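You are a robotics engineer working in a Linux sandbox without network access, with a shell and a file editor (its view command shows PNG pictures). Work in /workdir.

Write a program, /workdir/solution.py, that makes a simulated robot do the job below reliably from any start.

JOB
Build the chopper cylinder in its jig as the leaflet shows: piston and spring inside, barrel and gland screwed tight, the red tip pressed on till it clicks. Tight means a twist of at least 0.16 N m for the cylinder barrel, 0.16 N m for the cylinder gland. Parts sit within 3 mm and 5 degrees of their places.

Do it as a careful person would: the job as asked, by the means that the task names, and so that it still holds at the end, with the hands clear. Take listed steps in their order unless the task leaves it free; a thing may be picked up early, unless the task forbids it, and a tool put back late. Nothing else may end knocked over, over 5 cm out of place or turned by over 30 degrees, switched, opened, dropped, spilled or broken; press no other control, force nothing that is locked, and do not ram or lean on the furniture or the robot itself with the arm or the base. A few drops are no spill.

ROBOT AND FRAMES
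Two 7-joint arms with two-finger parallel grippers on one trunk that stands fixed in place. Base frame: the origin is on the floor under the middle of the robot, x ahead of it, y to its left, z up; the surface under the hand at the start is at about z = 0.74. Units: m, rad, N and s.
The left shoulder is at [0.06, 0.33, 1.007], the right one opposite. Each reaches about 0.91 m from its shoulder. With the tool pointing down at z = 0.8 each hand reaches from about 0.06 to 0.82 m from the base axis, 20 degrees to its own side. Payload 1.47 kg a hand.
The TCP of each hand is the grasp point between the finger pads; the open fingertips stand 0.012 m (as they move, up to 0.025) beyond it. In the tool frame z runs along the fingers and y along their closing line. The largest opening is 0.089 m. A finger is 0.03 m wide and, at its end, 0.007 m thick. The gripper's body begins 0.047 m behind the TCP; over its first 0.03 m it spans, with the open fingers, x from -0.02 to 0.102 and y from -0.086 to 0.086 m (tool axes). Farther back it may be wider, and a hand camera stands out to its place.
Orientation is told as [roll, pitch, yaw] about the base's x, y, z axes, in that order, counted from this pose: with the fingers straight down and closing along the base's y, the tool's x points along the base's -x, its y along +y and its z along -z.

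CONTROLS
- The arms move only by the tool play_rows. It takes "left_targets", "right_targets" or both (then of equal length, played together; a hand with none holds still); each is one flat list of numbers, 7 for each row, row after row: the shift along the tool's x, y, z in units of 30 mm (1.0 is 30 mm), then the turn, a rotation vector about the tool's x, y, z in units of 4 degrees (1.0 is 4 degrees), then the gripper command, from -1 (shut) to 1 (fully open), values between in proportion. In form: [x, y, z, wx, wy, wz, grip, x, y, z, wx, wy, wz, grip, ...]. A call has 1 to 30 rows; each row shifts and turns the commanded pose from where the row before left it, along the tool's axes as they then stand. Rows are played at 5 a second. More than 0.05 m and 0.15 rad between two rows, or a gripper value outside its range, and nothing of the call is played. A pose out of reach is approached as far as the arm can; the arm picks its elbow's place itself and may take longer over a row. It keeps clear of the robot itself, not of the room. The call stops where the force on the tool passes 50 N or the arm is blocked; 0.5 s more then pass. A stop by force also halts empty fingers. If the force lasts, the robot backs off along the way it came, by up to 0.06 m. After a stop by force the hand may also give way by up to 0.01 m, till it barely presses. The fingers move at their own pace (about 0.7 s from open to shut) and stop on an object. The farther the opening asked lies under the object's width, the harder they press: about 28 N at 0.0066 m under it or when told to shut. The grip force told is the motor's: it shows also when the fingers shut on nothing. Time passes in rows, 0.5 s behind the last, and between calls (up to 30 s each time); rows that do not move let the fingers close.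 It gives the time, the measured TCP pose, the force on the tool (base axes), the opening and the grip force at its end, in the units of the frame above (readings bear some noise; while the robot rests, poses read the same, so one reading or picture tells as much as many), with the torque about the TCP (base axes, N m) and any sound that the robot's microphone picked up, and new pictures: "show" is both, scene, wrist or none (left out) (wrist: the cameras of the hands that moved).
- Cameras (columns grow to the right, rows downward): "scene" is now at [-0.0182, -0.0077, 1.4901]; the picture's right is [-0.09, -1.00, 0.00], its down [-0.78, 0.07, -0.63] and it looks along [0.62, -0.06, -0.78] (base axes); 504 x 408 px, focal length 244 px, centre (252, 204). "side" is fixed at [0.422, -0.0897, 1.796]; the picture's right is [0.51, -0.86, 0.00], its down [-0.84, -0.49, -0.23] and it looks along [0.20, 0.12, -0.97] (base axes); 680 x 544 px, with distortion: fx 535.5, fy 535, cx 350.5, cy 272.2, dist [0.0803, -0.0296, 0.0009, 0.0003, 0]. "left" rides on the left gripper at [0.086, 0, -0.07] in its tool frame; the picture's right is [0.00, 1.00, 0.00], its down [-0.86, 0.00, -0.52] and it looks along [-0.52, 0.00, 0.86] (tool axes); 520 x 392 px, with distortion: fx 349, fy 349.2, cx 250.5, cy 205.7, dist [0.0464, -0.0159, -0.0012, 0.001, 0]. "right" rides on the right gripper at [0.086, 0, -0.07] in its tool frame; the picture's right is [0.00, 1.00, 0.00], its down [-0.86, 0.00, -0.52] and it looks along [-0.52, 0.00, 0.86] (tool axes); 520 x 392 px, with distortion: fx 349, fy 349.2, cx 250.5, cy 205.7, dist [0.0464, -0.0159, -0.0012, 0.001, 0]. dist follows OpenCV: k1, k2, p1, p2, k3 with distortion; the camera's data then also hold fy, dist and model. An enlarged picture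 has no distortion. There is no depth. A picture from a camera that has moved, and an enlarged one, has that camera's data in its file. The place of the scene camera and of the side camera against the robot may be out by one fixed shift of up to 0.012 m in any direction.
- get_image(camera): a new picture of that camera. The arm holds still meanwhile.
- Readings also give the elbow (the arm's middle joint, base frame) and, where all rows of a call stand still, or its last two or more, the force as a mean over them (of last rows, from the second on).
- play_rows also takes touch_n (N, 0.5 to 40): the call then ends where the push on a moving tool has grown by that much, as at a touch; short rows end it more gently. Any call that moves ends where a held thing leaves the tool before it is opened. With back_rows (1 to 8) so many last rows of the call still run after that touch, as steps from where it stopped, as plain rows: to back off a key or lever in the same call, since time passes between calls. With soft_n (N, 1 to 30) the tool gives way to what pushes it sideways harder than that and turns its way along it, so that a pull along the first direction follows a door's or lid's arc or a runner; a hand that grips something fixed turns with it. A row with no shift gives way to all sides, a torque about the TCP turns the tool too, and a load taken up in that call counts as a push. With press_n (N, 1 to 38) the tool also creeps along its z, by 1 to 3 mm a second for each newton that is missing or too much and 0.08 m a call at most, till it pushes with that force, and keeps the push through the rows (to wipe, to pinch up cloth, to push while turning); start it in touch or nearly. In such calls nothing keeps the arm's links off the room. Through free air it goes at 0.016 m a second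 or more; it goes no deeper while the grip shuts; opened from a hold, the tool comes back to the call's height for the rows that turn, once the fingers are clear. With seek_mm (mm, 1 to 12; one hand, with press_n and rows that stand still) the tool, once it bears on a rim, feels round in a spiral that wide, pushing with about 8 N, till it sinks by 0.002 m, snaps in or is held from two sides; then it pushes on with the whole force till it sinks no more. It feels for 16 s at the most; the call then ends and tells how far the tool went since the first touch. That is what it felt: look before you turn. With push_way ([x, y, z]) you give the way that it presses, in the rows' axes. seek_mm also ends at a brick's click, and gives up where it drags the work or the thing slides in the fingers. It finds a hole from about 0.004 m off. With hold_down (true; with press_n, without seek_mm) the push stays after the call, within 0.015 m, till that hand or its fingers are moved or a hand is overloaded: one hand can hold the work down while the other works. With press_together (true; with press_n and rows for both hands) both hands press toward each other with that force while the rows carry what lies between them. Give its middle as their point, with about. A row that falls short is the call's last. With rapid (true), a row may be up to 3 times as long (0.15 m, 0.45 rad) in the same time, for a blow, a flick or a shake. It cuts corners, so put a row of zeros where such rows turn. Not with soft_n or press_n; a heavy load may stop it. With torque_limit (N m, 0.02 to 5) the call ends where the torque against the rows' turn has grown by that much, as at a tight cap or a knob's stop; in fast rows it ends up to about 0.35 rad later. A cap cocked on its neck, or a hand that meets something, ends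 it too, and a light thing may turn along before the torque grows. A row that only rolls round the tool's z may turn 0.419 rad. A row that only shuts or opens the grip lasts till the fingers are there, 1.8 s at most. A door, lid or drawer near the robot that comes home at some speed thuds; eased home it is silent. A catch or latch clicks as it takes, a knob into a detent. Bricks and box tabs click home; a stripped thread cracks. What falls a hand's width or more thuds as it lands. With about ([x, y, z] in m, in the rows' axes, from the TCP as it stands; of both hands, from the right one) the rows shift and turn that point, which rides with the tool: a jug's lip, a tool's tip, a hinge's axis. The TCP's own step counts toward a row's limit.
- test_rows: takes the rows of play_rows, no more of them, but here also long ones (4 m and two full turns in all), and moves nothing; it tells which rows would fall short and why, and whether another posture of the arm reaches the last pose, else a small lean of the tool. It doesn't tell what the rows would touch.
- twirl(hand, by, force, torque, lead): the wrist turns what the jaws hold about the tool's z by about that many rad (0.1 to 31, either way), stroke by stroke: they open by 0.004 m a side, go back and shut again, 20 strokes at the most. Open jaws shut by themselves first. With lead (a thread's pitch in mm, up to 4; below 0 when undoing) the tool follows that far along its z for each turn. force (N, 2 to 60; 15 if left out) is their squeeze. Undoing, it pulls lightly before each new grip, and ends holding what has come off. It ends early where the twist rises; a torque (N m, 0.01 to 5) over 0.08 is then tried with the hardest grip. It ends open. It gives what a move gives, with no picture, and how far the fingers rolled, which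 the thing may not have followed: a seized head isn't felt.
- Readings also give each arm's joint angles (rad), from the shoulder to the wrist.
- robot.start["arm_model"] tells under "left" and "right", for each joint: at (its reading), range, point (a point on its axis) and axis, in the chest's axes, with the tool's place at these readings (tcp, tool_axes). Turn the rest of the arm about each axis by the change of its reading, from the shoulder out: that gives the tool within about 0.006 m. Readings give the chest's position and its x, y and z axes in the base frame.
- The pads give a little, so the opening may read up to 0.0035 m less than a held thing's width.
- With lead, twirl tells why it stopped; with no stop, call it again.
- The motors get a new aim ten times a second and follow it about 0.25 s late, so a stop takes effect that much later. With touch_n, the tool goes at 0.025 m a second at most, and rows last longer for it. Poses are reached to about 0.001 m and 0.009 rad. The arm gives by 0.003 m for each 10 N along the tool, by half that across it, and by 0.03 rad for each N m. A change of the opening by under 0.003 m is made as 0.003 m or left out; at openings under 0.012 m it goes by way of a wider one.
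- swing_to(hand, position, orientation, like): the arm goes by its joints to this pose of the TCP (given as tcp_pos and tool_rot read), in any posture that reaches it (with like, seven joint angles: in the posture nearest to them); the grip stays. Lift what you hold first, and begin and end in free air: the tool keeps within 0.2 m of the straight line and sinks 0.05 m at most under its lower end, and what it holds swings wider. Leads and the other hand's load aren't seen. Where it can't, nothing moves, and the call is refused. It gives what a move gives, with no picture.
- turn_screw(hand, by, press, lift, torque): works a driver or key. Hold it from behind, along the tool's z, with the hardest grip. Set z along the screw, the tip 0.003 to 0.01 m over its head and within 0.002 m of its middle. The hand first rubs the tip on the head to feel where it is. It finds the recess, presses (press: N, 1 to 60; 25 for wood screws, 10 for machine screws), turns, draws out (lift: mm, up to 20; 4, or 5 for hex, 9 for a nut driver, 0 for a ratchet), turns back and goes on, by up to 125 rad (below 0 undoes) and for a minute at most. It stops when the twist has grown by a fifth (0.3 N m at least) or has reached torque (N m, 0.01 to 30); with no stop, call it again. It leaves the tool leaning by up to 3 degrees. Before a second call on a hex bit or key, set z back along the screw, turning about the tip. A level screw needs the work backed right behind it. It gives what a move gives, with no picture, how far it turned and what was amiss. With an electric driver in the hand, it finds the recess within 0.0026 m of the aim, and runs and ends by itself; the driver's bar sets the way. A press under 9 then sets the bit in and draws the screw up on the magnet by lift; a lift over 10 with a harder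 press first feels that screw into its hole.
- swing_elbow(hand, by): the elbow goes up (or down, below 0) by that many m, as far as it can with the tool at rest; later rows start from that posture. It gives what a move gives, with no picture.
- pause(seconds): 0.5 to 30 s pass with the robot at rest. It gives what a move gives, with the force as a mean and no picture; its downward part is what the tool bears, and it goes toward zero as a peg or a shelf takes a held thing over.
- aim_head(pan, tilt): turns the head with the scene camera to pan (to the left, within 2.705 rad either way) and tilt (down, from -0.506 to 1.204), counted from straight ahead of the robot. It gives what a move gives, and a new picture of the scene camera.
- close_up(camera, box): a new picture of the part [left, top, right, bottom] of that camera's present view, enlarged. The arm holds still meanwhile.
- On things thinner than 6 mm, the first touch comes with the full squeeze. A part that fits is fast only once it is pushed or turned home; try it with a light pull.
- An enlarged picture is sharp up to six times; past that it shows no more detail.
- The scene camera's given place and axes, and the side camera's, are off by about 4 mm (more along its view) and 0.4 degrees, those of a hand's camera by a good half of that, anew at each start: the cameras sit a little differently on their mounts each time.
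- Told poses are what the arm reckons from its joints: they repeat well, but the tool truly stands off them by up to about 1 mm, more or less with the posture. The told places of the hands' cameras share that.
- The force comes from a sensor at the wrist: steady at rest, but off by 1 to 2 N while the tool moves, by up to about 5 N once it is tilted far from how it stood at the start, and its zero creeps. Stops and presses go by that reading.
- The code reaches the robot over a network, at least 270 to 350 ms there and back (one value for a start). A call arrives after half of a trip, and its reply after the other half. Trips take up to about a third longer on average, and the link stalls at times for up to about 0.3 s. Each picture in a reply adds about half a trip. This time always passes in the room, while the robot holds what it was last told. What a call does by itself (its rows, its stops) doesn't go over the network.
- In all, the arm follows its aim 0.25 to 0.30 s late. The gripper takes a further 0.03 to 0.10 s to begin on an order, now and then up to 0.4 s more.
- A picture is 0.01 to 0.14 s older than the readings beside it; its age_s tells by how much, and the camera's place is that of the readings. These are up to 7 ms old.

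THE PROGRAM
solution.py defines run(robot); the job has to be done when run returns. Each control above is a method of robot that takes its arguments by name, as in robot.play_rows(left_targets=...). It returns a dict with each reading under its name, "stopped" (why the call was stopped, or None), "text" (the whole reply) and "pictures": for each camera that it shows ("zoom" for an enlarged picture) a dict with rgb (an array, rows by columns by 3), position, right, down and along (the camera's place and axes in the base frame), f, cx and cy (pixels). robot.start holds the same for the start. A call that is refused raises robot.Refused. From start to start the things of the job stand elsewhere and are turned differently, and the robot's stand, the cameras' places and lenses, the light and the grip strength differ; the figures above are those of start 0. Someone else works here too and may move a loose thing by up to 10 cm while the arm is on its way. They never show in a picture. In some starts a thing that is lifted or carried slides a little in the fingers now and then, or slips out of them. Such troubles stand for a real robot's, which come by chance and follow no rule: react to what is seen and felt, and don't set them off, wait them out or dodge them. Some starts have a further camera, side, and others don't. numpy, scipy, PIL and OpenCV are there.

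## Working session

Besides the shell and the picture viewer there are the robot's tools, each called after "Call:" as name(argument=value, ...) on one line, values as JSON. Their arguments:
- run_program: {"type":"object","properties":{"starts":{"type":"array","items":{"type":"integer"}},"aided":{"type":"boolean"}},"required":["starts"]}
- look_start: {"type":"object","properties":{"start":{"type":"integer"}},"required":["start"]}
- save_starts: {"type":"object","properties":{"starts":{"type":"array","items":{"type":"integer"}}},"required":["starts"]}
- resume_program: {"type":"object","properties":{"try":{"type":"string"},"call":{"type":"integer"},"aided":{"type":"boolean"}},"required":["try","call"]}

Start 0 reads:
time: 0.0
left_tcp_pos: [0.4381, 0.149, 1.0467]
left_tool_rot: [0.0, 0.0, 0.0]
left_contact_force: [0.0, 0.0, 0.0]
left_torque: [0.0, 0.0, 0.0]
left_gripper_width: 0.0888
left_gripper_force: 0.1
left_joint angles: [0.703, -0.209, -0.23, 2.028, -0.049, 1.318, -2.653]
left_elbow: [0.059, 0.3459, 1.3039]
right_tcp_pos: [0.4262, -0.1792, 1.027]
right_tool_rot: [-0.002, 0.0, 0.002]
right_contact_force: [0.0, 0.0, 0.0]
right_torque: [0.0, 0.0, 0.0]
right_gripper_width: 0.0888
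right_gripper_force: 0.1
right_joint angles: [1.429, -0.464, -0.864, 2.14, -0.36, 1.333, -2.435]
right_elbow: [0.0849, -0.435, 1.2839]
chest position: [0.0, -0.0, 1.007]
chest axes: [[1.0, -0.0002, 0.0], [0.0002, 1.0, 0.0], [0.0, 0.0, 1.0]]
head pan, tilt: [-0.093, 0.895]
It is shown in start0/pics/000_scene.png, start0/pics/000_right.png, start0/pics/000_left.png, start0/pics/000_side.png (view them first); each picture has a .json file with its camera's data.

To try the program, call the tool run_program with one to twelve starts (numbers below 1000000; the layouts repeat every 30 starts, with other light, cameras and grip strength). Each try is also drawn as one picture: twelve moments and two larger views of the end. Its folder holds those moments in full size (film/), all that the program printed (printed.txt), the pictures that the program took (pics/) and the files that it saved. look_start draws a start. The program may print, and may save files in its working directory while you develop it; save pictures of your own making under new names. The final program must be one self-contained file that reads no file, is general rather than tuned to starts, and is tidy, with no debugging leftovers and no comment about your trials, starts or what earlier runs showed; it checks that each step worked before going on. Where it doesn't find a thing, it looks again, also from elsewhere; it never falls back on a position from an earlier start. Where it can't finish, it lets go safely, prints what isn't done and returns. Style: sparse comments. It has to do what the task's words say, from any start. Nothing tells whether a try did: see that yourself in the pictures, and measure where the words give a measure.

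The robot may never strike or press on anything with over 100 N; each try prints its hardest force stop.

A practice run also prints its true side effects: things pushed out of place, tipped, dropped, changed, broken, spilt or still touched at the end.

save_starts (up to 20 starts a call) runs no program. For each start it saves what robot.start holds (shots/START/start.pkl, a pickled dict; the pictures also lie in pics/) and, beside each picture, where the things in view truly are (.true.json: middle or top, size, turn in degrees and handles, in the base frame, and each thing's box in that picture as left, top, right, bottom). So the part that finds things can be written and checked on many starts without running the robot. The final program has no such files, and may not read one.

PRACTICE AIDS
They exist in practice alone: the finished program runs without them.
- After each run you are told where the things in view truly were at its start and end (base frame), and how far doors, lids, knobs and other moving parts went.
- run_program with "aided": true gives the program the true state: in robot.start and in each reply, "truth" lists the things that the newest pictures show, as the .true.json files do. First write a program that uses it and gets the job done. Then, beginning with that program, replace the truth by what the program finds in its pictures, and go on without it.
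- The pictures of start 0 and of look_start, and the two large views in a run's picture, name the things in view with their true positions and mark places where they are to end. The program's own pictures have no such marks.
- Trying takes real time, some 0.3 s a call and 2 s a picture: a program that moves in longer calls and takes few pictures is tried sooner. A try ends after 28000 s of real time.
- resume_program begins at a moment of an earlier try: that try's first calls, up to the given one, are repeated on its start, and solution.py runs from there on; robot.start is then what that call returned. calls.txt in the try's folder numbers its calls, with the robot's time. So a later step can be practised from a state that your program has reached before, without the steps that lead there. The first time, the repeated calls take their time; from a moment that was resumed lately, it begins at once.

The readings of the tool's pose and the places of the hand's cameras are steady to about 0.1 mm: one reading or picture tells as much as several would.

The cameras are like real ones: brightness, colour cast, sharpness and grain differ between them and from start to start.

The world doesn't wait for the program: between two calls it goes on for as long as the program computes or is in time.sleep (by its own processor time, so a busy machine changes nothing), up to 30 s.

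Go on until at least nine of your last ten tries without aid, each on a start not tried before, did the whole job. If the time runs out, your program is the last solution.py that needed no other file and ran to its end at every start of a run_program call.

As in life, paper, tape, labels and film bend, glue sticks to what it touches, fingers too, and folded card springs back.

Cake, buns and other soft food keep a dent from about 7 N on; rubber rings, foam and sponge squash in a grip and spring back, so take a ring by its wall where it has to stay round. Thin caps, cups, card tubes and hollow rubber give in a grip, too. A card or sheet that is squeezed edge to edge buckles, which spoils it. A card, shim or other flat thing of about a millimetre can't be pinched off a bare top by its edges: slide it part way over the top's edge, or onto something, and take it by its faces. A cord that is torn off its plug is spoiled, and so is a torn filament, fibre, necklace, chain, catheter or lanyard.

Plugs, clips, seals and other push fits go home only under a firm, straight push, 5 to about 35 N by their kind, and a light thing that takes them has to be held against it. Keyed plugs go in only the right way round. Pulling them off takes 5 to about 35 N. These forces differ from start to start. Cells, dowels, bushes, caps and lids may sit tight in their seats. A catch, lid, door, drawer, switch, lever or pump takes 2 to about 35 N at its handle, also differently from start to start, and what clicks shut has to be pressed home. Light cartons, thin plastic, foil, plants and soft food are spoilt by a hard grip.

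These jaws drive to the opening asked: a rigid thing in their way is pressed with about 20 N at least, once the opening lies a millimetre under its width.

```bash
cd /workdir; ls -laR . | head -50; cat start0/pics/*.json; nproc; free -g; python3 -c "import cv2, scipy, numpy; print(cv2.__version__, scipy.__version__, numpy.__version__)"
```

```text
.:
total 16
drwxr-xr-x  4 agent agent 4096 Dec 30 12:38 .
drwxr-xr-x 22 root  root  4096 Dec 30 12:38 ..
drwxr-xr-x  2 agent agent 4096 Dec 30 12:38 pics
drwxr-xr-x  3 agent agent 4096 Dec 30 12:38 start0

./pics:
total 8
drwxr-xr-x 2 agent agent 4096 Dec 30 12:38 .
drwxr-xr-x 4 agent agent 4096 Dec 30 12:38 ..

./start0:
total 12
drwxr-xr-x 3 agent agent 4096 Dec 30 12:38 .
drwxr-xr-x 4 agent agent 4096 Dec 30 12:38 ..
drwxr-xr-x 2 agent agent 4096 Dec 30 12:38 pics

./start0/pics:
total 1296
drwxr-xr-x 2 agent agent   4096 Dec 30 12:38 .
drwxr-xr-x 3 agent agent   4096 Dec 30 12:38 ..
-rw-r--r-- 1 agent agent    273 Jan  1  1970 000_left.json
-rw-r--r-- 1 agent agent 206670 Jan  1  1970 000_left.png
-rw-r--r-- 1 agent agent    275 Jan  1  1970 000_right.json
-rw-r--r-- 1 agent agent 208589 Jan  1  1970 000_right.png
-rw-r--r-- 1 agent agent    199 Jan  1  1970 000_scene.json
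-rw-r--r-- 1 agent agent 317552 Jan  1  1970 000_scene.png
-rw-r--r-- 1 agent agent    273 Jan  1  1970 000_side.json
-rw-r--r-- 1 agent agent 565132 Jan  1  1970 000_side.png
{"position": [0.3526, 0.149, 1.1172], "right": [-0.0005, 1.0, -0.001], "down": [0.8551, 0.0009, 0.5185], "along": [0.5185, -0.0006, -0.8551], "f": 349.0, "cx": 250.5, "cy": 205.7, "fy": 349.2, "dist": [0.0464, -0.0159, -0.0012, 0.001, 0], "model": "radial", "age_s": 0.022}{"position": [0.3419, -0.1796, 1.0965], "right": [-0.0027, 1.0, -0.0028], "down": [0.8551, 0.0038, 0.5184], "along": [0.5184, -0.001, -0.8551], "f": 349.0, "cx": 250.5, "cy": 205.7, "fy": 349.2, "dist": [0.0464, -0.0159, -0.0012, 0.001, 0], "model": "radial", "age_s": 0.041}{"position": [-0.0182, -0.0077, 1.4901], "right": [-0.0925, -0.9957, 0.0], "down": [-0.7767, 0.0721, -0.6257], "along": [0.6231, -0.0579, -0.78], "f": 243.6, "cx": 252.0, "cy": 204.0, "age_s": 0.032}{"position": [0.422, -0.0897, 1.796], "right": [0.5057, -0.8627, 0.0], "down": [-0.84, -0.4924, -0.2278], "along": [0.1965, 0.1152, -0.9737], "f": 535.5, "cx": 350.5, "cy": 272.2, "fy": 535.0, "dist": [0.0803, -0.0296, 0.0009, 0.0003, 0], "model": "radial", "age_s": 0.051}2
               total        used        free      shared  buff/cache   available
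Mem:               3           0           3           0           0           3
Swap:              0           0           0
4.12.0 1.16.1 2.3.5
```

View /workdir/start0/pics/000_scene.png

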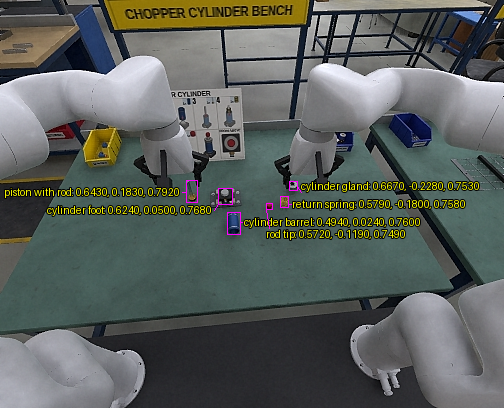

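View /workdir/start0/pics/000_right.png

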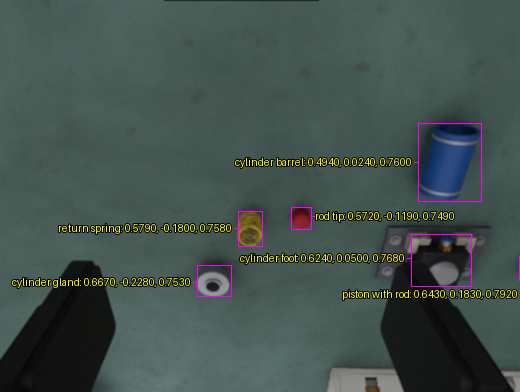

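View /workdir/start0/pics/000_left.png

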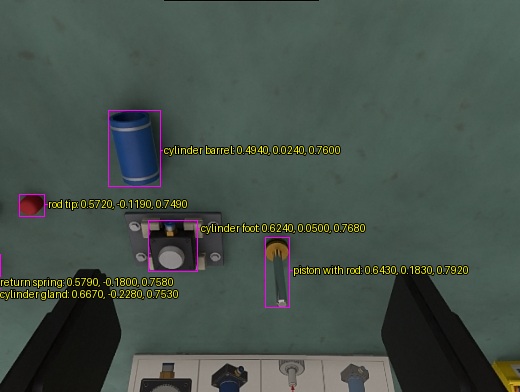

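View /workdir/start0/pics/000_side.png

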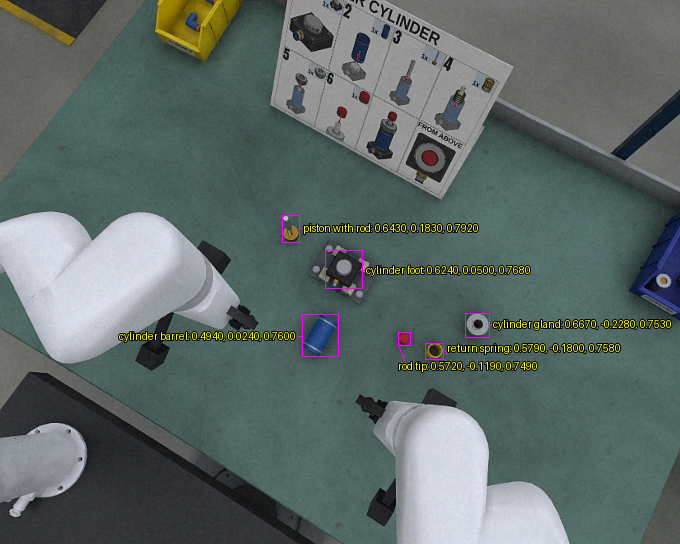

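Call:
save_starts(starts=[0,1,2,3,4,5,6,7,8,9,10,11,12,13,14,15,16,17,18,19])

```text
shots/0: start.pkl, pics/000_scene.true.json, pics/000_right.true.json, pics/000_left.true.json, pics/000_side.true.json
shots/1: start.pkl, pics/000_scene.true.json, pics/000_right.true.json, pics/000_left.true.json, pics/000_side.true.json
shots/2: start.pkl, pics/000_scene.true.json, pics/000_right.true.json, pics/000_left.true.json, pics/000_side.true.json
shots/3: start.pkl, pics/000_scene.true.json, pics/000_right.true.json, pics/000_left.true.json, pics/000_side.true.json
shots/4: start.pkl, pics/000_scene.true.json, pics/000_right.true.json, pics/000_left.true.json, pics/000_side.true.json
shots/5: start.pkl, pics/000_scene.true.json, pics/000_right.true.json, pics/000_left.true.json, pics/000_side.true.json
shots/6: start.pkl, pics/000_scene.true.json, pics/000_right.true.json, pics/000_left.true.json, pics/000_side.true.json
shots/7: start.pkl, pics/000_scene.true.json, pics/000_right.true.json, pics/000_left.true.json, pics/000_side.true.json
shots/8: start.pkl, pics/000_scene.true.json, pics/000_right.true.json, pics/000_left.true.json, pics/000_side.true.json
shots/9: start.pkl, pics/000_scene.true.json, pics/000_right.true.json, pics/000_left.true.json, pics/000_side.true.json
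shots/10: start.pkl, pics/000_scene.true.json, pics/000_right.true.json, pics/000_left.true.json, pics/000_side.true.json
shots/11: start.pkl, pics/000_scene.true.json, pics/000_right.true.json, pics/000_left.true.json, pics/000_side.true.json
shots/12: start.pkl, pics/000_scene.true.json, pics/000_right.true.json, pics/000_left.true.json, pics/000_side.true.json
shots/13: start.pkl, pics/000_scene.true.json, pics/000_right.true.json, pics/000_left.true.json, pics/000_side.true.json
shots/14: start.pkl, pics/000_scene.true.json, pics/000_right.true.json, pics/000_left.true.json, pics/000_side.true.json
shots/15: start.pkl, pics/000_scene.true.json, pics/000_right.true.json, pics/000_left.true.json, pics/000_side.true.json
shots/16: start.pkl, pics/000_scene.true.json, pics/000_right.true.json, pics/000_left.true.json, pics/000_side.true.json
shots/17: start.pkl, pics/000_scene.true.json, pics/000_right.true.json, pics/000_left.true.json, pics/000_side.true.json
shots/18: start.pkl, pics/000_scene.true.json, pics/000_right.true.json, pics/000_left.true.json, pics/000_side.true.json
shots/19: start.pkl, pics/000_scene.true.json, pics/000_right.true.json, pics/000_left.true.json, pics/000_side.true.json
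```

```bash
cd /workdir; ls; ls shots | head -30; ls -R shots/0
```

```text
pics
shots
start0
0
1
10
11
12
13
14
15
16
17
18
19
2
3
4
5
6
7
8
9
shots/0:
pics
start.pkl

shots/0/pics:
000_left.json
000_left.png
000_left.true.json
000_right.json
000_right.png
000_right.true.json
000_scene.json
000_scene.png
000_scene.true.json
000_side.json
000_side.png
000_side.true.json
```

Call:
save_starts(starts=[20,21,22,23,24,25,26,27,28,29])

```text
shots/20: start.pkl, pics/000_scene.true.json, pics/000_right.true.json, pics/000_left.true.json, pics/000_side.true.json
shots/21: start.pkl, pics/000_scene.true.json, pics/000_right.true.json, pics/000_left.true.json, pics/000_side.true.json
shots/22: start.pkl, pics/000_scene.true.json, pics/000_right.true.json, pics/000_left.true.json, pics/000_side.true.json
shots/23: start.pkl, pics/000_scene.true.json, pics/000_right.true.json, pics/000_left.true.json, pics/000_side.true.json
shots/24: start.pkl, pics/000_scene.true.json, pics/000_right.true.json, pics/000_left.true.json, pics/000_side.true.json
shots/25: start.pkl, pics/000_scene.true.json, pics/000_right.true.json, pics/000_left.true.json, pics/000_side.true.json
shots/26: start.pkl, pics/000_scene.true.json, pics/000_right.true.json, pics/000_left.true.json, pics/000_side.true.json
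shots/27: start.pkl, pics/000_scene.true.json, pics/000_right.true.json, pics/000_left.true.json, pics/000_side.true.json
shots/28: start.pkl, pics/000_scene.true.json, pics/000_right.true.json, pics/000_left.true.json, pics/000_side.true.json
shots/29: start.pkl, pics/000_scene.true.json, pics/000_right.true.json, pics/000_left.true.json, pics/000_side.true.json
```

```bash
cd /workdir; cat shots/0/pics/000_side.true.json; echo; python3 -c "
import pickle
d=pickle.load(open('shots/0/start.pkl','rb'))
for k,v in d.items():
    if k=='pictures':
        for c,p in v.items(): print(c,{a:(b if a!='rgb' else b.shape) for a,b in p.items()})
    else: print(k,':',v)
"
```

```text
{"time_s": 0.0, "things": [{"name": "piston with rod", "centre": [0.643, 0.183, 0.792], "size": [0.031, 0.031, 0.104], "yaw": 67.0, "tilt": 0, "foot_top_z": [0.74, 0.844], "box": [282, 215, 299, 242]}, {"name": "return spring", "centre": [0.579, -0.18, 0.758], "size": [0.028, 0.028, 0.036], "yaw": 35.0, "tilt": 0, "foot_top_z": [0.74, 0.776], "box": [425, 343, 443, 359]}, {"name": "cylinder barrel", "centre": [0.494, 0.024, 0.76], "size": [0.04, 0.04, 0.07], "yaw": -179.0, "tilt": 90, "foot_top_z": [0.74, 0.78], "box": [302, 314, 338, 356]}, {"name": "cylinder gland", "centre": [0.667, -0.228, 0.753], "size": [0.044, 0.044, 0.026], "yaw": -167.0, "tilt": 0, "foot_top_z": [0.74, 0.765], "box": [465, 313, 489, 337]}, {"name": "rod tip", "centre": [0.572, -0.119, 0.749], "size": [0.022, 0.022, 0.018], "yaw": 23.0, "tilt": 0, "foot_top_z": [0.74, 0.758], "box": [398, 332, 410, 345]}, {"name": "cylinder foot", "centre": [0.624, 0.05, 0.768], "size": [0.054, 0.067, 0.032], "yaw": -90.0, "tilt": 0, "foot_top_z": [0.752, 0.784], "box": [325, 250, 362, 288]}]}
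stopped : None
text : time: 0.0
left_tcp_pos: [0.4381, 0.149, 1.0467]
left_tool_rot: [0.0, 0.0, 0.0]
left_contact_force: [0.0, 0.0, 0.0]
left_torque: [0.0, 0.0, 0.0]
left_gripper_width: 0.0888
left_gripper_force: 0.1
left_joint angles: [0.703, -0.209, -0.23, 2.028, -0.049, 1.318, -2.653]
left_elbow: [0.059, 0.3459, 1.3039]
right_tcp_pos: [0.4262, -0.1792, 1.027]
right_tool_rot: [-0.002, 0.0, 0.002]
right_contact_force: [0.0, 0.0, 0.0]
right_torque: [0.0, 0.0, 0.0]
right_gripper_width: 0.0888
right_gripper_force: 0.1
right_joint angles: [1.429, -0.464, -0.864, 2.14, -0.36, 1.333, -2.435]
right_elbow: [0.0849, -0.435, 1.2839]
chest position: [0.0, -0.0, 1.007]
chest axes: [[1.0, -0.0002, 0.0], [0.0002, 1.0, 0.0], [0.0, 0.0, 1.0]]
head pan, tilt: [-0.093, 0.895]
time : 0.0
left_tcp_pos : [0.4381, 0.149, 1.0467]
left_tool_rot : [0.0, 0.0, 0.0]
left_contact_force : [0.0, 0.0, 0.0]
left_torque : [0.0, 0.0, 0.0]
left_gripper_width : 0.0888
left_gripper_force : 0.1
left_joint angles : [0.703, -0.209, -0.23, 2.028, -0.049, 1.318, -2.653]
left_elbow : [0.059, 0.3459, 1.3039]
right_tcp_pos : [0.4262, -0.1792, 1.027]
right_tool_rot : [-0.002, 0.0, 0.002]
right_contact_force : [0.0, 0.0, 0.0]
right_torque : [0.0, 0.0, 0.0]
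right_gripper_width : 0.0888
right_gripper_force : 0.1
right_joint angles : [1.429, -0.464, -0.864, 2.14, -0.36, 1.333, -2.435]
right_elbow : [0.0849, -0.435, 1.2839]
chest position : [0.0, -0.0, 1.007]
chest axes : [[1.0, -0.0002, 0.0], [0.0002, 1.0, 0.0], [0.0, 0.0, 1.0]]
head pan, tilt : [-0.093, 0.895]
scene {'position': array([-0.0182, -0.0077,  1.4901]), 'right': array([-0.0925, -0.9957,  0.    ]), 'down': array([-0.7767,  0.0721, -0.6257]), 'along': array([ 0.6231, -0.0579, -0.78  ]), 'f': 243.6, 'cx': 252.0, 'cy': 204.0, 'age_s': 0.032, 'rgb': (408, 504, 3)}
right {'position': array([ 0.3419, -0.1796,  1.0965]), 'right': array([-0.0027,  1.    , -0.0028]), 'down': array([0.8551, 0.0038, 0.5184]), 'along': array([ 0.5184, -0.001 , -0.8551]), 'f': 349.0, 'cx': 250.5, 'cy': 205.7, 'fy': 349.2, 'dist': array([ 0.0464, -0.0159, -0.0012,  0.001 ,  0.    ]), 'model': 'radial', 'age_s': 0.041, 'rgb': (392, 520, 3)}
left {'position': array([0.3526, 0.149 , 1.1172]), 'right': array([-5.e-04,  1.e+00, -1.e-03]), 'down': array([0.8551, 0.0009, 0.5185]), 'along': array([ 5.185e-01, -6.000e-04, -8.551e-01]), 'f': 349.0, 'cx': 250.5, 'cy': 205.7, 'fy': 349.2, 'dist': array([ 0.0464, -0.0159, -0.0012,  0.001 ,  0.    ]), 'model': 'radial', 'age_s': 0.022, 'rgb': (392, 520, 3)}
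side {'position': array([ 0.422 , -0.0897,  1.796 ]), 'right': array([ 0.5057, -0.8627,  0.    ]), 'down': array([-0.84  , -0.4924, -0.2278]), 'along': array([ 0.1965,  0.1152, -0.9737]), 'f': 535.5, 'cx': 350.5, 'cy': 272.2, 'fy': 535.0, 'dist': array([ 0.0803, -0.0296,  0.0009,  0.0003,  0.    ]), 'model': 'radial', 'age_s': 0.051, 'rgb': (544, 680, 3)}
arm_model : {'left': {'at': [0.70302, -0.20961, -0.23108, 2.02807, -0.04957, 1.31772, -2.6529], 'range': [[-3.05433, 3.05433], [-2.02458, 2.05949], [-3.05433, 3.05433], [-0.05236, 3.15905], [-3.05433, 3.05433], [-1.65806, 3.10669], [-3.05433, 3.05433]], 'point': [[0.06, 0.33, 0.0], [0.06, 0.33, 0.0], [0.0135, 0.3694, 0.2866], [0.0594, 0.3463, 0.2972], [0.371, 0.1847, 0.2865], [0.371, 0.1847, 0.2865], [0.4381, 0.149, 0.1895]], 'axis': [[0.0, 0.0, -1.0], [0.6465, 0.7629, 0.0], [0.1588, -0.1346, -0.9781], [0.4585, 0.8874, -0.0477], [-0.8547, 0.455, 0.2501], [0.47, 0.8827, 0.0004], [-0.0004, -0.0002, 1.0]], 'slides': [False, False, False, False, False, False, False], 'tcp': [0.4382, 0.1491, 0.0397], 'tool_axes': [[-1.0, 0.0005, -0.0004], [0.0005, 1.0, 0.0002], [0.0004, 0.0002, -1.0]]}, 'right': {'at': [1.42873, -0.46426, -0.86376, 2.13925, -0.35954, 1.33308, -2.43456], 'range': [[-3.05433, 3.05433], [-2.02458, 2.05949], [-3.05433, 3.05433], [-0.05236, 3.15905], [-3.05433, 3.05433], [-1.65806, 3.10669], [-3.05433, 3.05433]], 'point': [[0.06, -0.33, 0.0], [0.06, -0.33, 0.0], [0.0414, -0.4599, 0.262], [0.0853, -0.4353, 0.2773], [0.3686, -0.2282, 0.2669], [0.3686, -0.2282, 0.2669], [0.4263, -0.1789, 0.1698]], 'axis': [[0.0, 0.0, 1.0], [-0.9899, 0.1416, 0.0], [-0.0634, -0.4433, 0.8941], [-0.5467, 0.765, 0.3405], [0.7377, 0.6324, -0.2363], [-0.6511, 0.759, -0.0016], [0.0004, -0.0017, -1.0]], 'slides': [False, False, False, False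, False, False, False], 'tcp': [0.4264, -0.1791, 0.02], 'tool_axes': [[-1.0, -0.0021, -0.0004], [-0.0021, 1.0, -0.0017], [0.0004, -0.0017, -1.0]]}}
```

```bash
cd /workdir; cat > summ.py <<'E'
import json,glob,pickle,os
for s in range(30):
    T={}
    for f in glob.glob(f'shots/{s}/pics/*.true.json'):
        for t in json.load(open(f))['things']: T[t['name']]=t
    d=pickle.load(open(f'shots/{s}/start.pkl','rb'))
    print('---',s,list(d['pictures']),d['left_tcp_pos'],d['right_tcp_pos'],d['chest position'],d['head pan, tilt'])
    for n in sorted(T):
        t=T[n]; print('   %-16s'%n,t['centre'],t['size'],t['yaw'],t['tilt'],t['foot_top_z'],{k:v for k,v in t.items() if k not in('name','centre','size','yaw','tilt','foot_top_z','box')} or '')
E
python3 summ.py
```

```text
--- 0 ['scene', 'right', 'left', 'side'] [0.4381, 0.149, 1.0467] [0.4262, -0.1792, 1.027] [0.0, -0.0, 1.007] [-0.093, 0.895]
   cylinder barrel  [0.494, 0.024, 0.76] [0.04, 0.04, 0.07] -179.0 90 [0.74, 0.78] 
   cylinder foot    [0.624, 0.05, 0.768] [0.054, 0.067, 0.032] -90.0 0 [0.752, 0.784] 
   cylinder gland   [0.667, -0.228, 0.753] [0.044, 0.044, 0.026] -167.0 0 [0.74, 0.765] 
   piston with rod  [0.643, 0.183, 0.792] [0.031, 0.031, 0.104] 67.0 0 [0.74, 0.844] 
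   return spring    [0.579, -0.18, 0.758] [0.028, 0.028, 0.036] 35.0 0 [0.74, 0.776] 
   rod tip          [0.572, -0.119, 0.749] [0.022, 0.022, 0.018] 23.0 0 [0.74, 0.758] 
--- 1 ['scene', 'right', 'left', 'side'] [0.3862, 0.2562, 1.0713] [0.4431, -0.1334, 1.0447] [-0.0002, 0.0001, 1.007] [0.161, 0.852]
   cylinder barrel  [0.721, 0.212, 0.76] [0.04, 0.04, 0.07] -52.0 90 [0.74, 0.78] 
   cylinder foot    [0.623, 0.1, 0.768] [0.054, 0.067, 0.032] -90.0 0 [0.752, 0.784] 
   cylinder gland   [0.724, -0.06, 0.753] [0.044, 0.044, 0.026] 8.0 0 [0.74, 0.765] 
   piston with rod  [0.54, 0.318, 0.792] [0.031, 0.031, 0.104] -147.0 0 [0.74, 0.844] 
   return spring    [0.522, 0.096, 0.758] [0.028, 0.028, 0.036] -89.0 0 [0.74, 0.776] 
   rod tip          [0.613, -0.089, 0.749] [0.022, 0.022, 0.018] -11.0 0 [0.74, 0.758] 
--- 2 ['scene', 'right', 'left', 'side'] [0.3672, 0.1358, 1.0965] [0.3161, -0.6381, 1.0854] [-0.0001, -0.0002, 1.007] [-0.058, 0.831]
   cylinder barrel  [0.57, -0.005, 0.76] [0.04, 0.04, 0.07] 168.0 90 [0.74, 0.78] 
   cylinder gland   [0.763, -0.287, 0.753] [0.044, 0.044, 0.026] -124.0 0 [0.74, 0.765] 
   piston with rod  [0.673, 0.071, 0.792] [0.031, 0.031, 0.104] 33.0 0 [0.74, 0.844] 
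   return spring    [0.695, -0.296, 0.758] [0.028, 0.028, 0.036] -95.0 0 [0.74, 0.776] 
   rod tip          [0.803, 0.034, 0.749] [0.022, 0.022, 0.018] -35.0 0 [0.74, 0.758] 
--- 3 ['scene', 'right', 'left', 'side'] [0.299, 0.6514, 0.998] [0.374, -0.1163, 1.0945] [0.0, -0.0001, 1.0071] [0.398, 0.934]
   cylinder barrel  [0.76, 0.175, 0.76] [0.04, 0.04, 0.07] -171.0 90 [0.74, 0.78] 
   cylinder gland   [0.635, -0.031, 0.753] [0.044, 0.044, 0.026] 127.0 0 [0.74, 0.765] 
   piston with rod  [0.622, 0.267, 0.792] [0.031, 0.031, 0.104] -60.0 0 [0.74, 0.844] 
   return spring    [0.72, 0.325, 0.758] [0.028, 0.028, 0.036] -44.0 0 [0.74, 0.776] 
   rod tip          [0.657, -0.145, 0.749] [0.022, 0.022, 0.018] 28.0 0 [0.74, 0.758] 
--- 4 ['scene', 'right', 'left', 'side'] [0.4089, 0.217, 1.0673] [0.3687, -0.1307, 1.0742] [-0.0, -0.0001, 1.007] [0.056, 0.915]
   cylinder barrel  [0.426, 0.122, 0.76] [0.04, 0.04, 0.07] 47.0 90 [0.74, 0.78] 
   cylinder foot    [0.624, 0.05, 0.768] [0.054, 0.067, 0.032] -90.0 0 [0.752, 0.784] 
   cylinder gland   [0.737, -0.018, 0.753] [0.044, 0.044, 0.026] -67.0 0 [0.74, 0.765] 
   piston with rod  [0.631, 0.191, 0.792] [0.031, 0.031, 0.104] 42.0 0 [0.74, 0.844] 
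   return spring    [0.633, -0.162, 0.758] [0.028, 0.028, 0.036] -132.0 0 [0.74, 0.776] 
   rod tip          [0.525, -0.155, 0.749] [0.022, 0.022, 0.018] -3.0 0 [0.74, 0.758] 
--- 5 ['scene', 'right', 'left', 'side'] [0.4403, 0.3027, 1.0069] [0.4323, -0.166, 1.0569] [0.0, 0.0, 1.007] [0.262, 0.885]
   cylinder barrel  [0.549, 0.328, 0.76] [0.04, 0.04, 0.07] -54.0 90 [0.74, 0.78] 
   cylinder foot    [0.674, 0.1, 0.768] [0.054, 0.067, 0.032] -90.0 0 [0.752, 0.784] 
   cylinder gland   [0.589, 0.222, 0.753] [0.044, 0.044, 0.026] -2.0 0 [0.74, 0.765] 
   piston with rod  [0.521, -0.061, 0.792] [0.031, 0.031, 0.104] 32.0 0 [0.74, 0.844] 
   return spring    [0.64, -0.003, 0.758] [0.028, 0.028, 0.036] -152.0 0 [0.74, 0.776] 
   rod tip          [0.702, -0.112, 0.749] [0.022, 0.022, 0.018] -149.0 0 [0.74, 0.758] 
--- 6 ['scene', 'right', 'left', 'side'] [0.4132, 0.209, 1.0317] [0.4527, -0.0942, 1.0518] [-0.0, 0.0, 1.0068] [0.232, 0.923]
   cylinder barrel  [0.519, 0.01, 0.76] [0.04, 0.04, 0.07] 8.0 90 [0.74, 0.78] 
   cylinder foot    [0.624, 0.05, 0.768] [0.054, 0.067, 0.032] -90.0 0 [0.752, 0.784] 
   cylinder gland   [0.611, 0.157, 0.753] [0.044, 0.044, 0.026] 173.0 0 [0.74, 0.765] 
   leaflet          [0.834, -0.029, 0.873] [0.42, 0.193, 0.265] -82.0 0 [0.74, 1.005] 
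   piston with rod  [0.505, 0.075, 0.792] [0.031, 0.031, 0.104] 47.0 0 [0.74, 0.844] 
   return spring    [0.596, 0.229, 0.758] [0.028, 0.028, 0.036] -76.0 0 [0.74, 0.776] 
   rod tip          [0.652, -0.049, 0.749] [0.022, 0.022, 0.018] 133.0 0 [0.74, 0.758] 
--- 7 ['scene', 'right', 'left', 'side'] [0.4658, 0.2576, 1.0446] [0.4356, -0.1574, 1.0725] [0.0002, 0.0001, 1.007] [0.12, 0.831]
   cylinder barrel  [0.582, 0.095, 0.76] [0.04, 0.04, 0.07] 59.0 90 [0.74, 0.78] 
   cylinder foot    [0.674, 0.1, 0.768] [0.054, 0.067, 0.032] -90.0 0 [0.752, 0.784] 
   cylinder gland   [0.708, -0.186, 0.753] [0.044, 0.044, 0.026] 172.0 0 [0.74, 0.765] 
   piston with rod  [0.654, 0.331, 0.792] [0.031, 0.031, 0.104] 171.0 0 [0.74, 0.844] 
   return spring    [0.673, 0.218, 0.758] [0.028, 0.028, 0.036] -173.0 0 [0.74, 0.776] 
   rod tip          [0.719, -0.029, 0.749] [0.022, 0.022, 0.018] -180.0 0 [0.74, 0.758] 
--- 8 ['scene', 'right', 'left', 'side'] [0.3735, 0.1175, 1.0695] [0.4035, -0.227, 1.0685] [0.0, -0.0, 1.0071] [-0.047, 0.867]
   cylinder barrel  [0.558, 0.193, 0.76] [0.04, 0.04, 0.07] -142.0 90 [0.74, 0.78] 
   cylinder foot    [0.623, 0.0, 0.768] [0.054, 0.067, 0.032] -90.0 0 [0.752, 0.784] 
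   cylinder gland   [0.571, -0.164, 0.753] [0.044, 0.044, 0.026] -158.0 0 [0.74, 0.765] 
   piston with rod  [0.756, -0.189, 0.792] [0.031, 0.031, 0.104] -66.0 0 [0.74, 0.844] 
   return spring    [0.497, -0.136, 0.758] [0.028, 0.028, 0.036] -43.0 0 [0.74, 0.776] 
   rod tip          [0.437, 0.028, 0.749] [0.022, 0.022, 0.018] -107.0 0 [0.74, 0.758] 
--- 9 ['scene', 'right', 'left', 'side'] [0.3523, 0.1705, 1.1028] [0.3773, -0.1054, 1.091] [-0.0001, 0.0002, 1.0069] [0.157, 0.878]
   cylinder barrel  [0.688, 0.19, 0.76] [0.04, 0.04, 0.07] -114.0 90 [0.74, 0.78] 
   cylinder foot    [0.623, 0.05, 0.768] [0.054, 0.067, 0.032] -90.0 0 [0.752, 0.784] 
   cylinder gland   [0.712, -0.121, 0.753] [0.044, 0.044, 0.026] 44.0 0 [0.74, 0.765] 
   piston with rod  [0.5, 0.047, 0.792] [0.031, 0.031, 0.104] 127.0 0 [0.74, 0.844] 
   return spring    [0.722, -0.003, 0.758] [0.028, 0.028, 0.036] -125.0 0 [0.74, 0.776] 
   rod tip          [0.736, 0.1, 0.749] [0.022, 0.022, 0.018] -124.0 0 [0.74, 0.758] 
--- 10 ['scene', 'right', 'left', 'side'] [0.4264, 0.1801, 1.0656] [0.4347, -0.1583, 1.03] [-0.0, -0.0001, 1.007] [-0.065, 0.913]
   cylinder barrel  [0.43, 0.157, 0.76] [0.04, 0.04, 0.07] -159.0 90 [0.74, 0.78] 
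   cylinder foot    [0.624, 0.05, 0.768] [0.054, 0.067, 0.032] -90.0 0 [0.752, 0.784] 
   cylinder gland   [0.759, -0.193, 0.753] [0.044, 0.044, 0.026] 146.0 0 [0.74, 0.765] 
   piston with rod  [0.783, 0.104, 0.792] [0.031, 0.031, 0.104] -10.0 0 [0.74, 0.844] 
   return spring    [0.577, -0.177, 0.758] [0.028, 0.028, 0.036] -51.0 0 [0.74, 0.776] 
   rod tip          [0.54, -0.104, 0.749] [0.022, 0.022, 0.018] 175.0 0 [0.74, 0.758] 
--- 11 ['scene', 'right', 'left', 'side'] [0.3876, 0.0562, 1.0911] [0.3826, -0.2604, 1.1045] [-0.0001, -0.0, 1.0071] [-0.047, 0.862]
   cylinder barrel  [0.669, -0.162, 0.76] [0.04, 0.04, 0.07] 117.0 90 [0.74, 0.78] 
   cylinder foot    [0.623, -0.05, 0.768] [0.054, 0.067, 0.032] -90.0 0 [0.752, 0.784] 
   cylinder gland   [0.501, -0.212, 0.753] [0.044, 0.044, 0.026] -18.0 0 [0.74, 0.765] 
   piston with rod  [0.772, 0.14, 0.792] [0.031, 0.031, 0.104] 135.0 0 [0.74, 0.844] 
   return spring    [0.64, -0.295, 0.758] [0.028, 0.028, 0.036] -98.0 0 [0.74, 0.776] 
   rod tip          [0.581, -0.153, 0.749] [0.022, 0.022, 0.018] 81.0 0 [0.74, 0.758] 
--- 12 ['scene', 'right', 'left', 'side'] [0.4049, 0.2247, 1.0674] [0.3862, -0.0669, 1.0666] [-0.0001, -0.0001, 1.0072] [-0.026, 0.892]
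   cylinder barrel  [0.753, 0.085, 0.76] [0.04, 0.04, 0.07] 72.0 90 [0.74, 0.78] 
   cylinder foot    [0.623, 0.15, 0.768] [0.054, 0.067, 0.032] -90.0 0 [0.752, 0.784] 
   cylinder gland   [0.468, 0.173, 0.753] [0.044, 0.044, 0.026] 30.0 0 [0.74, 0.765] 
   piston with rod  [0.519, 0.044, 0.792] [0.031, 0.031, 0.104] -78.0 0 [0.74, 0.844] 
   return spring    [0.733, 0.176, 0.758] [0.028, 0.028, 0.036] -41.0 0 [0.74, 0.776] 
   rod tip          [0.641, -0.114, 0.749] [0.022, 0.022, 0.018] 120.0 0 [0.74, 0.758] 
--- 13 ['scene', 'right', 'left', 'side'] [0.4378, 0.1514, 1.0487] [0.4747, -0.2745, 1.0299] [-0.0, 0.0001, 1.0071] [-0.141, 0.682]
   cylinder barrel  [0.771, 0.024, 0.76] [0.04, 0.04, 0.07] 39.0 90 [0.74, 0.78] 
   cylinder foot    [0.623, 0.0, 0.768] [0.054, 0.067, 0.032] -90.0 0 [0.752, 0.784] 
   cylinder gland   [0.495, -0.267, 0.753] [0.044, 0.044, 0.026] -128.0 0 [0.74, 0.765] 
   piston with rod  [0.626, 0.163, 0.792] [0.031, 0.031, 0.104] 122.0 0 [0.74, 0.844] 
   return spring    [0.708, -0.109, 0.758] [0.028, 0.028, 0.036] -52.0 0 [0.74, 0.776] 
   rod tip          [0.552, 0.076, 0.749] [0.022, 0.022, 0.018] 72.0 0 [0.74, 0.758] 
--- 14 ['scene', 'right', 'left', 'side'] [0.3812, 0.0893, 1.0826] [0.4233, -0.1871, 1.0373] [-0.0001, -0.0002, 1.0069] [-0.049, 0.866]
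   cylinder barrel  [0.712, 0.133, 0.76] [0.04, 0.04, 0.07] 149.0 90 [0.74, 0.78] 
   cylinder foot    [0.623, 0.0, 0.768] [0.054, 0.067, 0.032] -90.0 0 [0.752, 0.784] 
   cylinder gland   [0.513, -0.143, 0.753] [0.044, 0.044, 0.026] 18.0 0 [0.74, 0.765] 
   piston with rod  [0.67, -0.126, 0.792] [0.031, 0.031, 0.104] 53.0 0 [0.74, 0.844] 
   return spring    [0.466, 0.058, 0.758] [0.028, 0.028, 0.036] -77.0 0 [0.74, 0.776] 
   rod tip          [0.767, -0.217, 0.749] [0.022, 0.022, 0.018] -135.0 0 [0.74, 0.758] 
--- 15 ['scene', 'right', 'left', 'side'] [0.394, 0.2426, 1.0947] [0.441, -0.1406, 1.0047] [0.0, 0.0001, 1.0071] [0.07, 0.934]
   cylinder barrel  [0.513, 0.177, 0.76] [0.04, 0.04, 0.07] 35.0 90 [0.74, 0.78] 
   cylinder foot    [0.624, 0.05, 0.768] [0.054, 0.067, 0.032] -90.0 0 [0.752, 0.784] 
   cylinder gland   [0.589, -0.069, 0.753] [0.044, 0.044, 0.026] -128.0 0 [0.74, 0.765] 
   piston with rod  [0.42, 0.132, 0.792] [0.031, 0.031, 0.104] -87.0 0 [0.74, 0.844] 
   return spring    [0.385, -0.129, 0.758] [0.028, 0.028, 0.036] -54.0 0 [0.74, 0.776] 
   rod tip          [0.617, 0.158, 0.749] [0.022, 0.022, 0.018] -65.0 0 [0.74, 0.758] 
--- 16 ['scene', 'right', 'left', 'side'] [0.3683, 0.1347, 1.1038] [0.4152, -0.2044, 1.0225] [-0.0, -0.0002, 1.0069] [0.058, 0.873]
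   cylinder barrel  [0.584, 0.048, 0.76] [0.04, 0.04, 0.07] 42.0 90 [0.74, 0.78] 
   cylinder foot    [0.624, 0.15, 0.768] [0.054, 0.067, 0.032] -90.0 0 [0.752, 0.784] 
   cylinder gland   [0.555, -0.103, 0.753] [0.044, 0.044, 0.026] 90.0 0 [0.74, 0.765] 
   piston with rod  [0.478, 0.052, 0.792] [0.031, 0.031, 0.104] 150.0 0 [0.74, 0.844] 
   return spring    [0.689, -0.002, 0.758] [0.028, 0.028, 0.036] -46.0 0 [0.74, 0.776] 
   rod tip          [0.763, -0.029, 0.749] [0.022, 0.022, 0.018] -6.0 0 [0.74, 0.758] 
--- 17 ['scene', 'right', 'left', 'side'] [0.4441, 0.13, 1.0209] [0.4218, -0.1892, 1.0862] [0.0001, 0.0, 1.0071] [0.028, 0.925]
   cylinder barrel  [0.409, -0.141, 0.76] [0.04, 0.04, 0.07] 103.0 90 [0.74, 0.78] 
   cylinder foot    [0.623, -0.05, 0.768] [0.054, 0.067, 0.032] -90.0 0 [0.752, 0.784] 
   cylinder gland   [0.713, 0.023, 0.753] [0.044, 0.044, 0.026] -54.0 0 [0.74, 0.765] 
   piston with rod  [0.58, 0.124, 0.792] [0.031, 0.031, 0.104] -125.0 0 [0.74, 0.844] 
   return spring    [0.733, -0.147, 0.758] [0.028, 0.028, 0.036] -179.0 0 [0.74, 0.776] 
   rod tip          [0.558, 0.015, 0.749] [0.022, 0.022, 0.018] -120.0 0 [0.74, 0.758] 
--- 18 ['scene', 'right', 'left', 'side'] [0.4334, 0.1618, 1.015] [0.4241, -0.1844, 1.0388] [-0.0, -0.0, 1.0069] [0.037, 0.824]
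   cylinder barrel  [0.781, -0.035, 0.76] [0.04, 0.04, 0.07] -8.0 90 [0.74, 0.78] 
   cylinder foot    [0.623, -0.05, 0.768] [0.054, 0.067, 0.032] -90.0 0 [0.752, 0.784] 
   cylinder gland   [0.438, -0.097, 0.753] [0.044, 0.044, 0.026] -151.0 0 [0.74, 0.765] 
   piston with rod  [0.46, 0.177, 0.792] [0.031, 0.031, 0.104] 32.0 0 [0.74, 0.844] 
   return spring    [0.463, -0.163, 0.758] [0.028, 0.028, 0.036] 142.0 0 [0.74, 0.776] 
   rod tip          [0.746, -0.148, 0.749] [0.022, 0.022, 0.018] 149.0 0 [0.74, 0.758] 
--- 19 ['scene', 'right', 'left', 'side'] [0.439, 0.147, 1.0516] [0.449, -0.2452, 1.0023] [0.0001, -0.0, 1.007] [0.093, 0.855]
   cylinder barrel  [0.732, 0.054, 0.76] [0.04, 0.04, 0.07] -128.0 90 [0.74, 0.78] 
   cylinder foot    [0.624, 0.05, 0.768] [0.054, 0.067, 0.032] -90.0 0 [0.752, 0.784] 
   cylinder gland   [0.553, -0.195, 0.753] [0.044, 0.044, 0.026] -128.0 0 [0.74, 0.765] 
   piston with rod  [0.622, -0.146, 0.792] [0.031, 0.031, 0.104] 98.0 0 [0.74, 0.844] 
   return spring    [0.651, -0.232, 0.758] [0.028, 0.028, 0.036] 1.0 0 [0.74, 0.776] 
   rod tip          [0.644, 0.312, 0.749] [0.022, 0.022, 0.018] -82.0 0 [0.74, 0.758] 
--- 20 ['scene', 'right', 'left', 'side'] [0.4331, 0.1642, 1.0256] [0.4271, -0.1765, 1.0387] [0.0002, 0.0, 1.0071] [0.061, 0.796]
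   cylinder barrel  [0.692, -0.164, 0.76] [0.04, 0.04, 0.07] 24.0 90 [0.74, 0.78] 
   cylinder foot    [0.673, 0.0, 0.768] [0.054, 0.067, 0.032] -90.0 0 [0.752, 0.784] 
   cylinder gland   [0.558, -0.224, 0.753] [0.044, 0.044, 0.026] -100.0 0 [0.74, 0.765] 
   piston with rod  [0.745, 0.172, 0.792] [0.031, 0.031, 0.104] -137.0 0 [0.74, 0.844] 
   return spring    [0.635, -0.25, 0.758] [0.028, 0.028, 0.036] -36.0 0 [0.74, 0.776] 
   rod tip          [0.652, 0.123, 0.749] [0.022, 0.022, 0.018] -36.0 0 [0.74, 0.758] 
--- 21 ['scene', 'right', 'left', 'side'] [0.4319, 0.1663, 1.0702] [0.4351, -0.159, 1.0677] [0.0002, 0.0001, 1.0069] [0.058, 0.852]
   cylinder barrel  [0.576, 0.165, 0.76] [0.04, 0.04, 0.07] -176.0 90 [0.74, 0.78] 
   cylinder foot    [0.723, -0.05, 0.768] [0.054, 0.067, 0.032] -90.0 0 [0.752, 0.784] 
   cylinder gland   [0.63, -0.039, 0.753] [0.044, 0.044, 0.026] 136.0 0 [0.74, 0.765] 
   piston with rod  [0.635, 0.271, 0.792] [0.031, 0.031, 0.104] -57.0 0 [0.74, 0.844] 
   return spring    [0.747, -0.16, 0.758] [0.028, 0.028, 0.036] 133.0 0 [0.74, 0.776] 
   rod tip          [0.522, -0.24, 0.749] [0.022, 0.022, 0.018] -150.0 0 [0.74, 0.758] 
--- 22 ['scene', 'right', 'left', 'side'] [0.4019, 0.2298, 1.1042] [0.4222, -0.1895, 1.0385] [0.0, -0.0, 1.0068] [-0.038, 0.684]
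   cylinder barrel  [0.566, 0.239, 0.76] [0.04, 0.04, 0.07] -128.0 90 [0.74, 0.78] 
   cylinder foot    [0.623, 0.0, 0.768] [0.054, 0.067, 0.032] -90.0 0 [0.752, 0.784] 
   cylinder gland   [0.737, -0.049, 0.753] [0.044, 0.044, 0.026] -150.0 0 [0.74, 0.765] 
   piston with rod  [0.677, 0.257, 0.792] [0.031, 0.031, 0.104] 175.0 0 [0.74, 0.844] 
   return spring    [0.504, -0.091, 0.758] [0.028, 0.028, 0.036] -168.0 0 [0.74, 0.776] 
   rod tip          [0.634, -0.144, 0.749] [0.022, 0.022, 0.018] 153.0 0 [0.74, 0.758] 
--- 23 ['scene', 'right', 'left', 'side'] [0.4274, 0.1764, 1.0299] [0.3676, -0.1358, 1.0905] [0.0002, -0.0, 1.007] [-0.07, 0.885]
   cylinder barrel  [0.668, 0.034, 0.76] [0.04, 0.04, 0.07] -31.0 90 [0.74, 0.78] 
   cylinder foot    [0.624, 0.15, 0.768] [0.054, 0.067, 0.032] -90.0 0 [0.752, 0.784] 
   cylinder gland   [0.539, -0.128, 0.753] [0.044, 0.044, 0.026] 180.0 0 [0.74, 0.765] 
   piston with rod  [0.527, -0.009, 0.792] [0.031, 0.031, 0.104] -34.0 0 [0.74, 0.844] 
   return spring    [0.496, 0.048, 0.758] [0.028, 0.028, 0.036] 103.0 0 [0.74, 0.776] 
   rod tip          [0.748, 0.109, 0.749] [0.022, 0.022, 0.018] 162.0 0 [0.74, 0.758] 
--- 24 ['scene', 'right', 'left', 'side'] [0.374, 0.1152, 1.0861] [0.4353, -0.1573, 1.0314] [0.0, 0.0, 1.0069] [-0.019, 0.874]
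   cylinder barrel  [0.746, -0.032, 0.76] [0.04, 0.04, 0.07] 113.0 90 [0.74, 0.78] 
   cylinder foot    [0.623, -0.05, 0.768] [0.054, 0.067, 0.032] -90.0 0 [0.752, 0.784] 
   cylinder gland   [0.481, 0.065, 0.753] [0.044, 0.044, 0.026] -77.0 0 [0.74, 0.765] 
   piston with rod  [0.679, 0.161, 0.792] [0.031, 0.031, 0.104] -69.0 0 [0.74, 0.844] 
   return spring    [0.558, -0.162, 0.758] [0.028, 0.028, 0.036] 146.0 0 [0.74, 0.776] 
   rod tip          [0.54, -0.115, 0.749] [0.022, 0.022, 0.018] -82.0 0 [0.74, 0.758] 
--- 25 ['scene', 'right', 'left', 'side'] [0.4389, 0.1461, 1.0171] [0.3765, -0.2692, 1.0844] [0.0, 0.0002, 1.0071] [-0.023, 0.916]
   cylinder barrel  [0.479, -0.152, 0.76] [0.04, 0.04, 0.07] 132.0 90 [0.74, 0.78] 
   cylinder foot    [0.623, -0.05, 0.768] [0.054, 0.067, 0.032] -90.0 0 [0.752, 0.784] 
   cylinder gland   [0.689, -0.236, 0.753] [0.044, 0.044, 0.026] -87.0 0 [0.74, 0.765] 
   piston with rod  [0.633, 0.088, 0.792] [0.031, 0.031, 0.104] -68.0 0 [0.74, 0.844] 
   return spring    [0.413, 0.026, 0.758] [0.028, 0.028, 0.036] 28.0 0 [0.74, 0.776] 
   rod tip          [0.57, -0.233, 0.749] [0.022, 0.022, 0.018] 27.0 0 [0.74, 0.758] 
--- 26 ['scene', 'right', 'left', 'side'] [0.4397, 0.1453, 1.0328] [0.3948, -0.2415, 1.0761] [-0.0001, 0.0002, 1.0071] [0.017, 0.887]
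   cylinder barrel  [0.528, -0.006, 0.76] [0.04, 0.04, 0.07] -13.0 90 [0.74, 0.78] 
   cylinder foot    [0.673, -0.05, 0.768] [0.054, 0.067, 0.032] -90.0 0 [0.752, 0.784] 
   cylinder gland   [0.484, -0.193, 0.753] [0.044, 0.044, 0.026] 156.0 0 [0.74, 0.765] 
   piston with rod  [0.809, -0.198, 0.792] [0.031, 0.031, 0.104] 104.0 0 [0.74, 0.844] 
   return spring    [0.639, 0.066, 0.758] [0.028, 0.028, 0.036] 78.0 0 [0.74, 0.776] 
   rod tip          [0.606, -0.219, 0.749] [0.022, 0.022, 0.018] 177.0 0 [0.74, 0.758] 
--- 27 ['scene', 'right', 'left', 'side'] [0.5428, 0.3003, 1.0053] [0.4542, -0.0882, 1.0509] [0.0, 0.0001, 1.0072] [0.072, 0.777]
   cylinder barrel  [0.53, 0.248, 0.76] [0.04, 0.04, 0.07] 70.0 90 [0.74, 0.78] 
   cylinder foot    [0.624, 0.1, 0.768] [0.054, 0.067, 0.032] -90.0 0 [0.752, 0.784] 
   cylinder gland   [0.474, -0.033, 0.753] [0.044, 0.044, 0.026] 90.0 0 [0.74, 0.765] 
   piston with rod  [0.531, 0.06, 0.792] [0.031, 0.031, 0.104] -123.0 0 [0.74, 0.844] 
   return spring    [0.718, 0.214, 0.758] [0.028, 0.028, 0.036] 35.0 0 [0.74, 0.776] 
   rod tip          [0.561, -0.188, 0.749] [0.022, 0.022, 0.018] 96.0 0 [0.74, 0.758] 
--- 28 ['scene', 'right', 'left', 'side'] [0.3808, 0.0909, 1.0599] [0.4605, -0.368, 1.0642] [-0.0, -0.0001, 1.0069] [-0.173, 0.824]
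   cylinder barrel  [0.8, -0.078, 0.76] [0.04, 0.04, 0.07] 152.0 90 [0.74, 0.78] 
   cylinder foot    [0.673, -0.05, 0.768] [0.054, 0.067, 0.032] -90.0 0 [0.752, 0.784] 
   cylinder gland   [0.697, -0.335, 0.753] [0.044, 0.044, 0.026] 62.0 0 [0.74, 0.765] 
   piston with rod  [0.581, -0.1, 0.792] [0.031, 0.031, 0.104] 146.0 0 [0.74, 0.844] 
   return spring    [0.592, -0.22, 0.758] [0.028, 0.028, 0.036] 169.0 0 [0.74, 0.776] 
   rod tip          [0.562, 0.018, 0.749] [0.022, 0.022, 0.018] -68.0 0 [0.74, 0.758] 
--- 29 ['scene', 'right', 'left', 'side'] [0.4082, 0.2176, 1.0502] [0.4527, -0.0957, 1.0129] [0.0, 0.0001, 1.0069] [0.024, 0.637]
   cylinder barrel  [0.661, 0.308, 0.76] [0.04, 0.04, 0.07] 97.0 90 [0.74, 0.78] 
   cylinder foot    [0.624, 0.1, 0.768] [0.054, 0.067, 0.032] -90.0 0 [0.752, 0.784] 
   cylinder gland   [0.576, -0.066, 0.753] [0.044, 0.044, 0.026] 22.0 0 [0.74, 0.765] 
   piston with rod  [0.56, 0.336, 0.792] [0.031, 0.031, 0.104] 126.0 0 [0.74, 0.844] 
   return spring    [0.728, 0.06, 0.758] [0.028, 0.028, 0.036] 90.0 0 [0.74, 0.776] 
   rod tip          [0.677, -0.208, 0.749] [0.022, 0.022, 0.018] -113.0 0 [0.74, 0.758] 
```

```bash
cd /workdir; cat > solution.py <<'E'
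import numpy as np
from PIL import Image
def run(robot):
    def sv(r,n,k='zoom'):
        Image.fromarray(np.asarray(r['pictures'][k]).astype('uint8')).save(n+'.png')
        print(n,{a:(b if a!='rgb' else b.shape) for a,b in r['pictures'][k].items()})
    r=robot.close_up(camera='side',box=[265,0,520,205]); sv(r,'leaf_side')
    print(r['text'])
    r=robot.close_up(camera='left',box=[110,190,240,290]); sv(r,'foot')
    r=robot.close_up(camera='left',box=[80,95,200,195]); sv(r,'barrel')
    r=robot.close_up(camera='left',box=[220,225,340,320]); sv(r,'piston')
    r=robot.close_up(camera='right',box=[180,195,320,305]); sv(r,'small')
    r=robot.swing_to(hand='left',position=[0.35,0.45,1.05],orientation=[0,0,0.5])
    print(r['text'])
    r=robot.get_image(camera='scene'); sv(r,'scene','scene')
    r=robot.close_up(camera='scene',box=[125,80,255,170]); sv(r,'leaf_scene')
    r=robot.close_up(camera='scene',box=[170,170,310,245]); sv(r,'parts_scene')
    r=robot.swing_to(hand='left',position=[0.58,0.15,0.95],orientation=[0,-0.7,0.0])
    print(r['text'])
    r=robot.get_image(camera='left'); sv(r,'left','left')
    r=robot.close_up(camera='left',box=[60,100,460,392]); sv(r,'leaf_left')
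E

```

```text
(no output)
```

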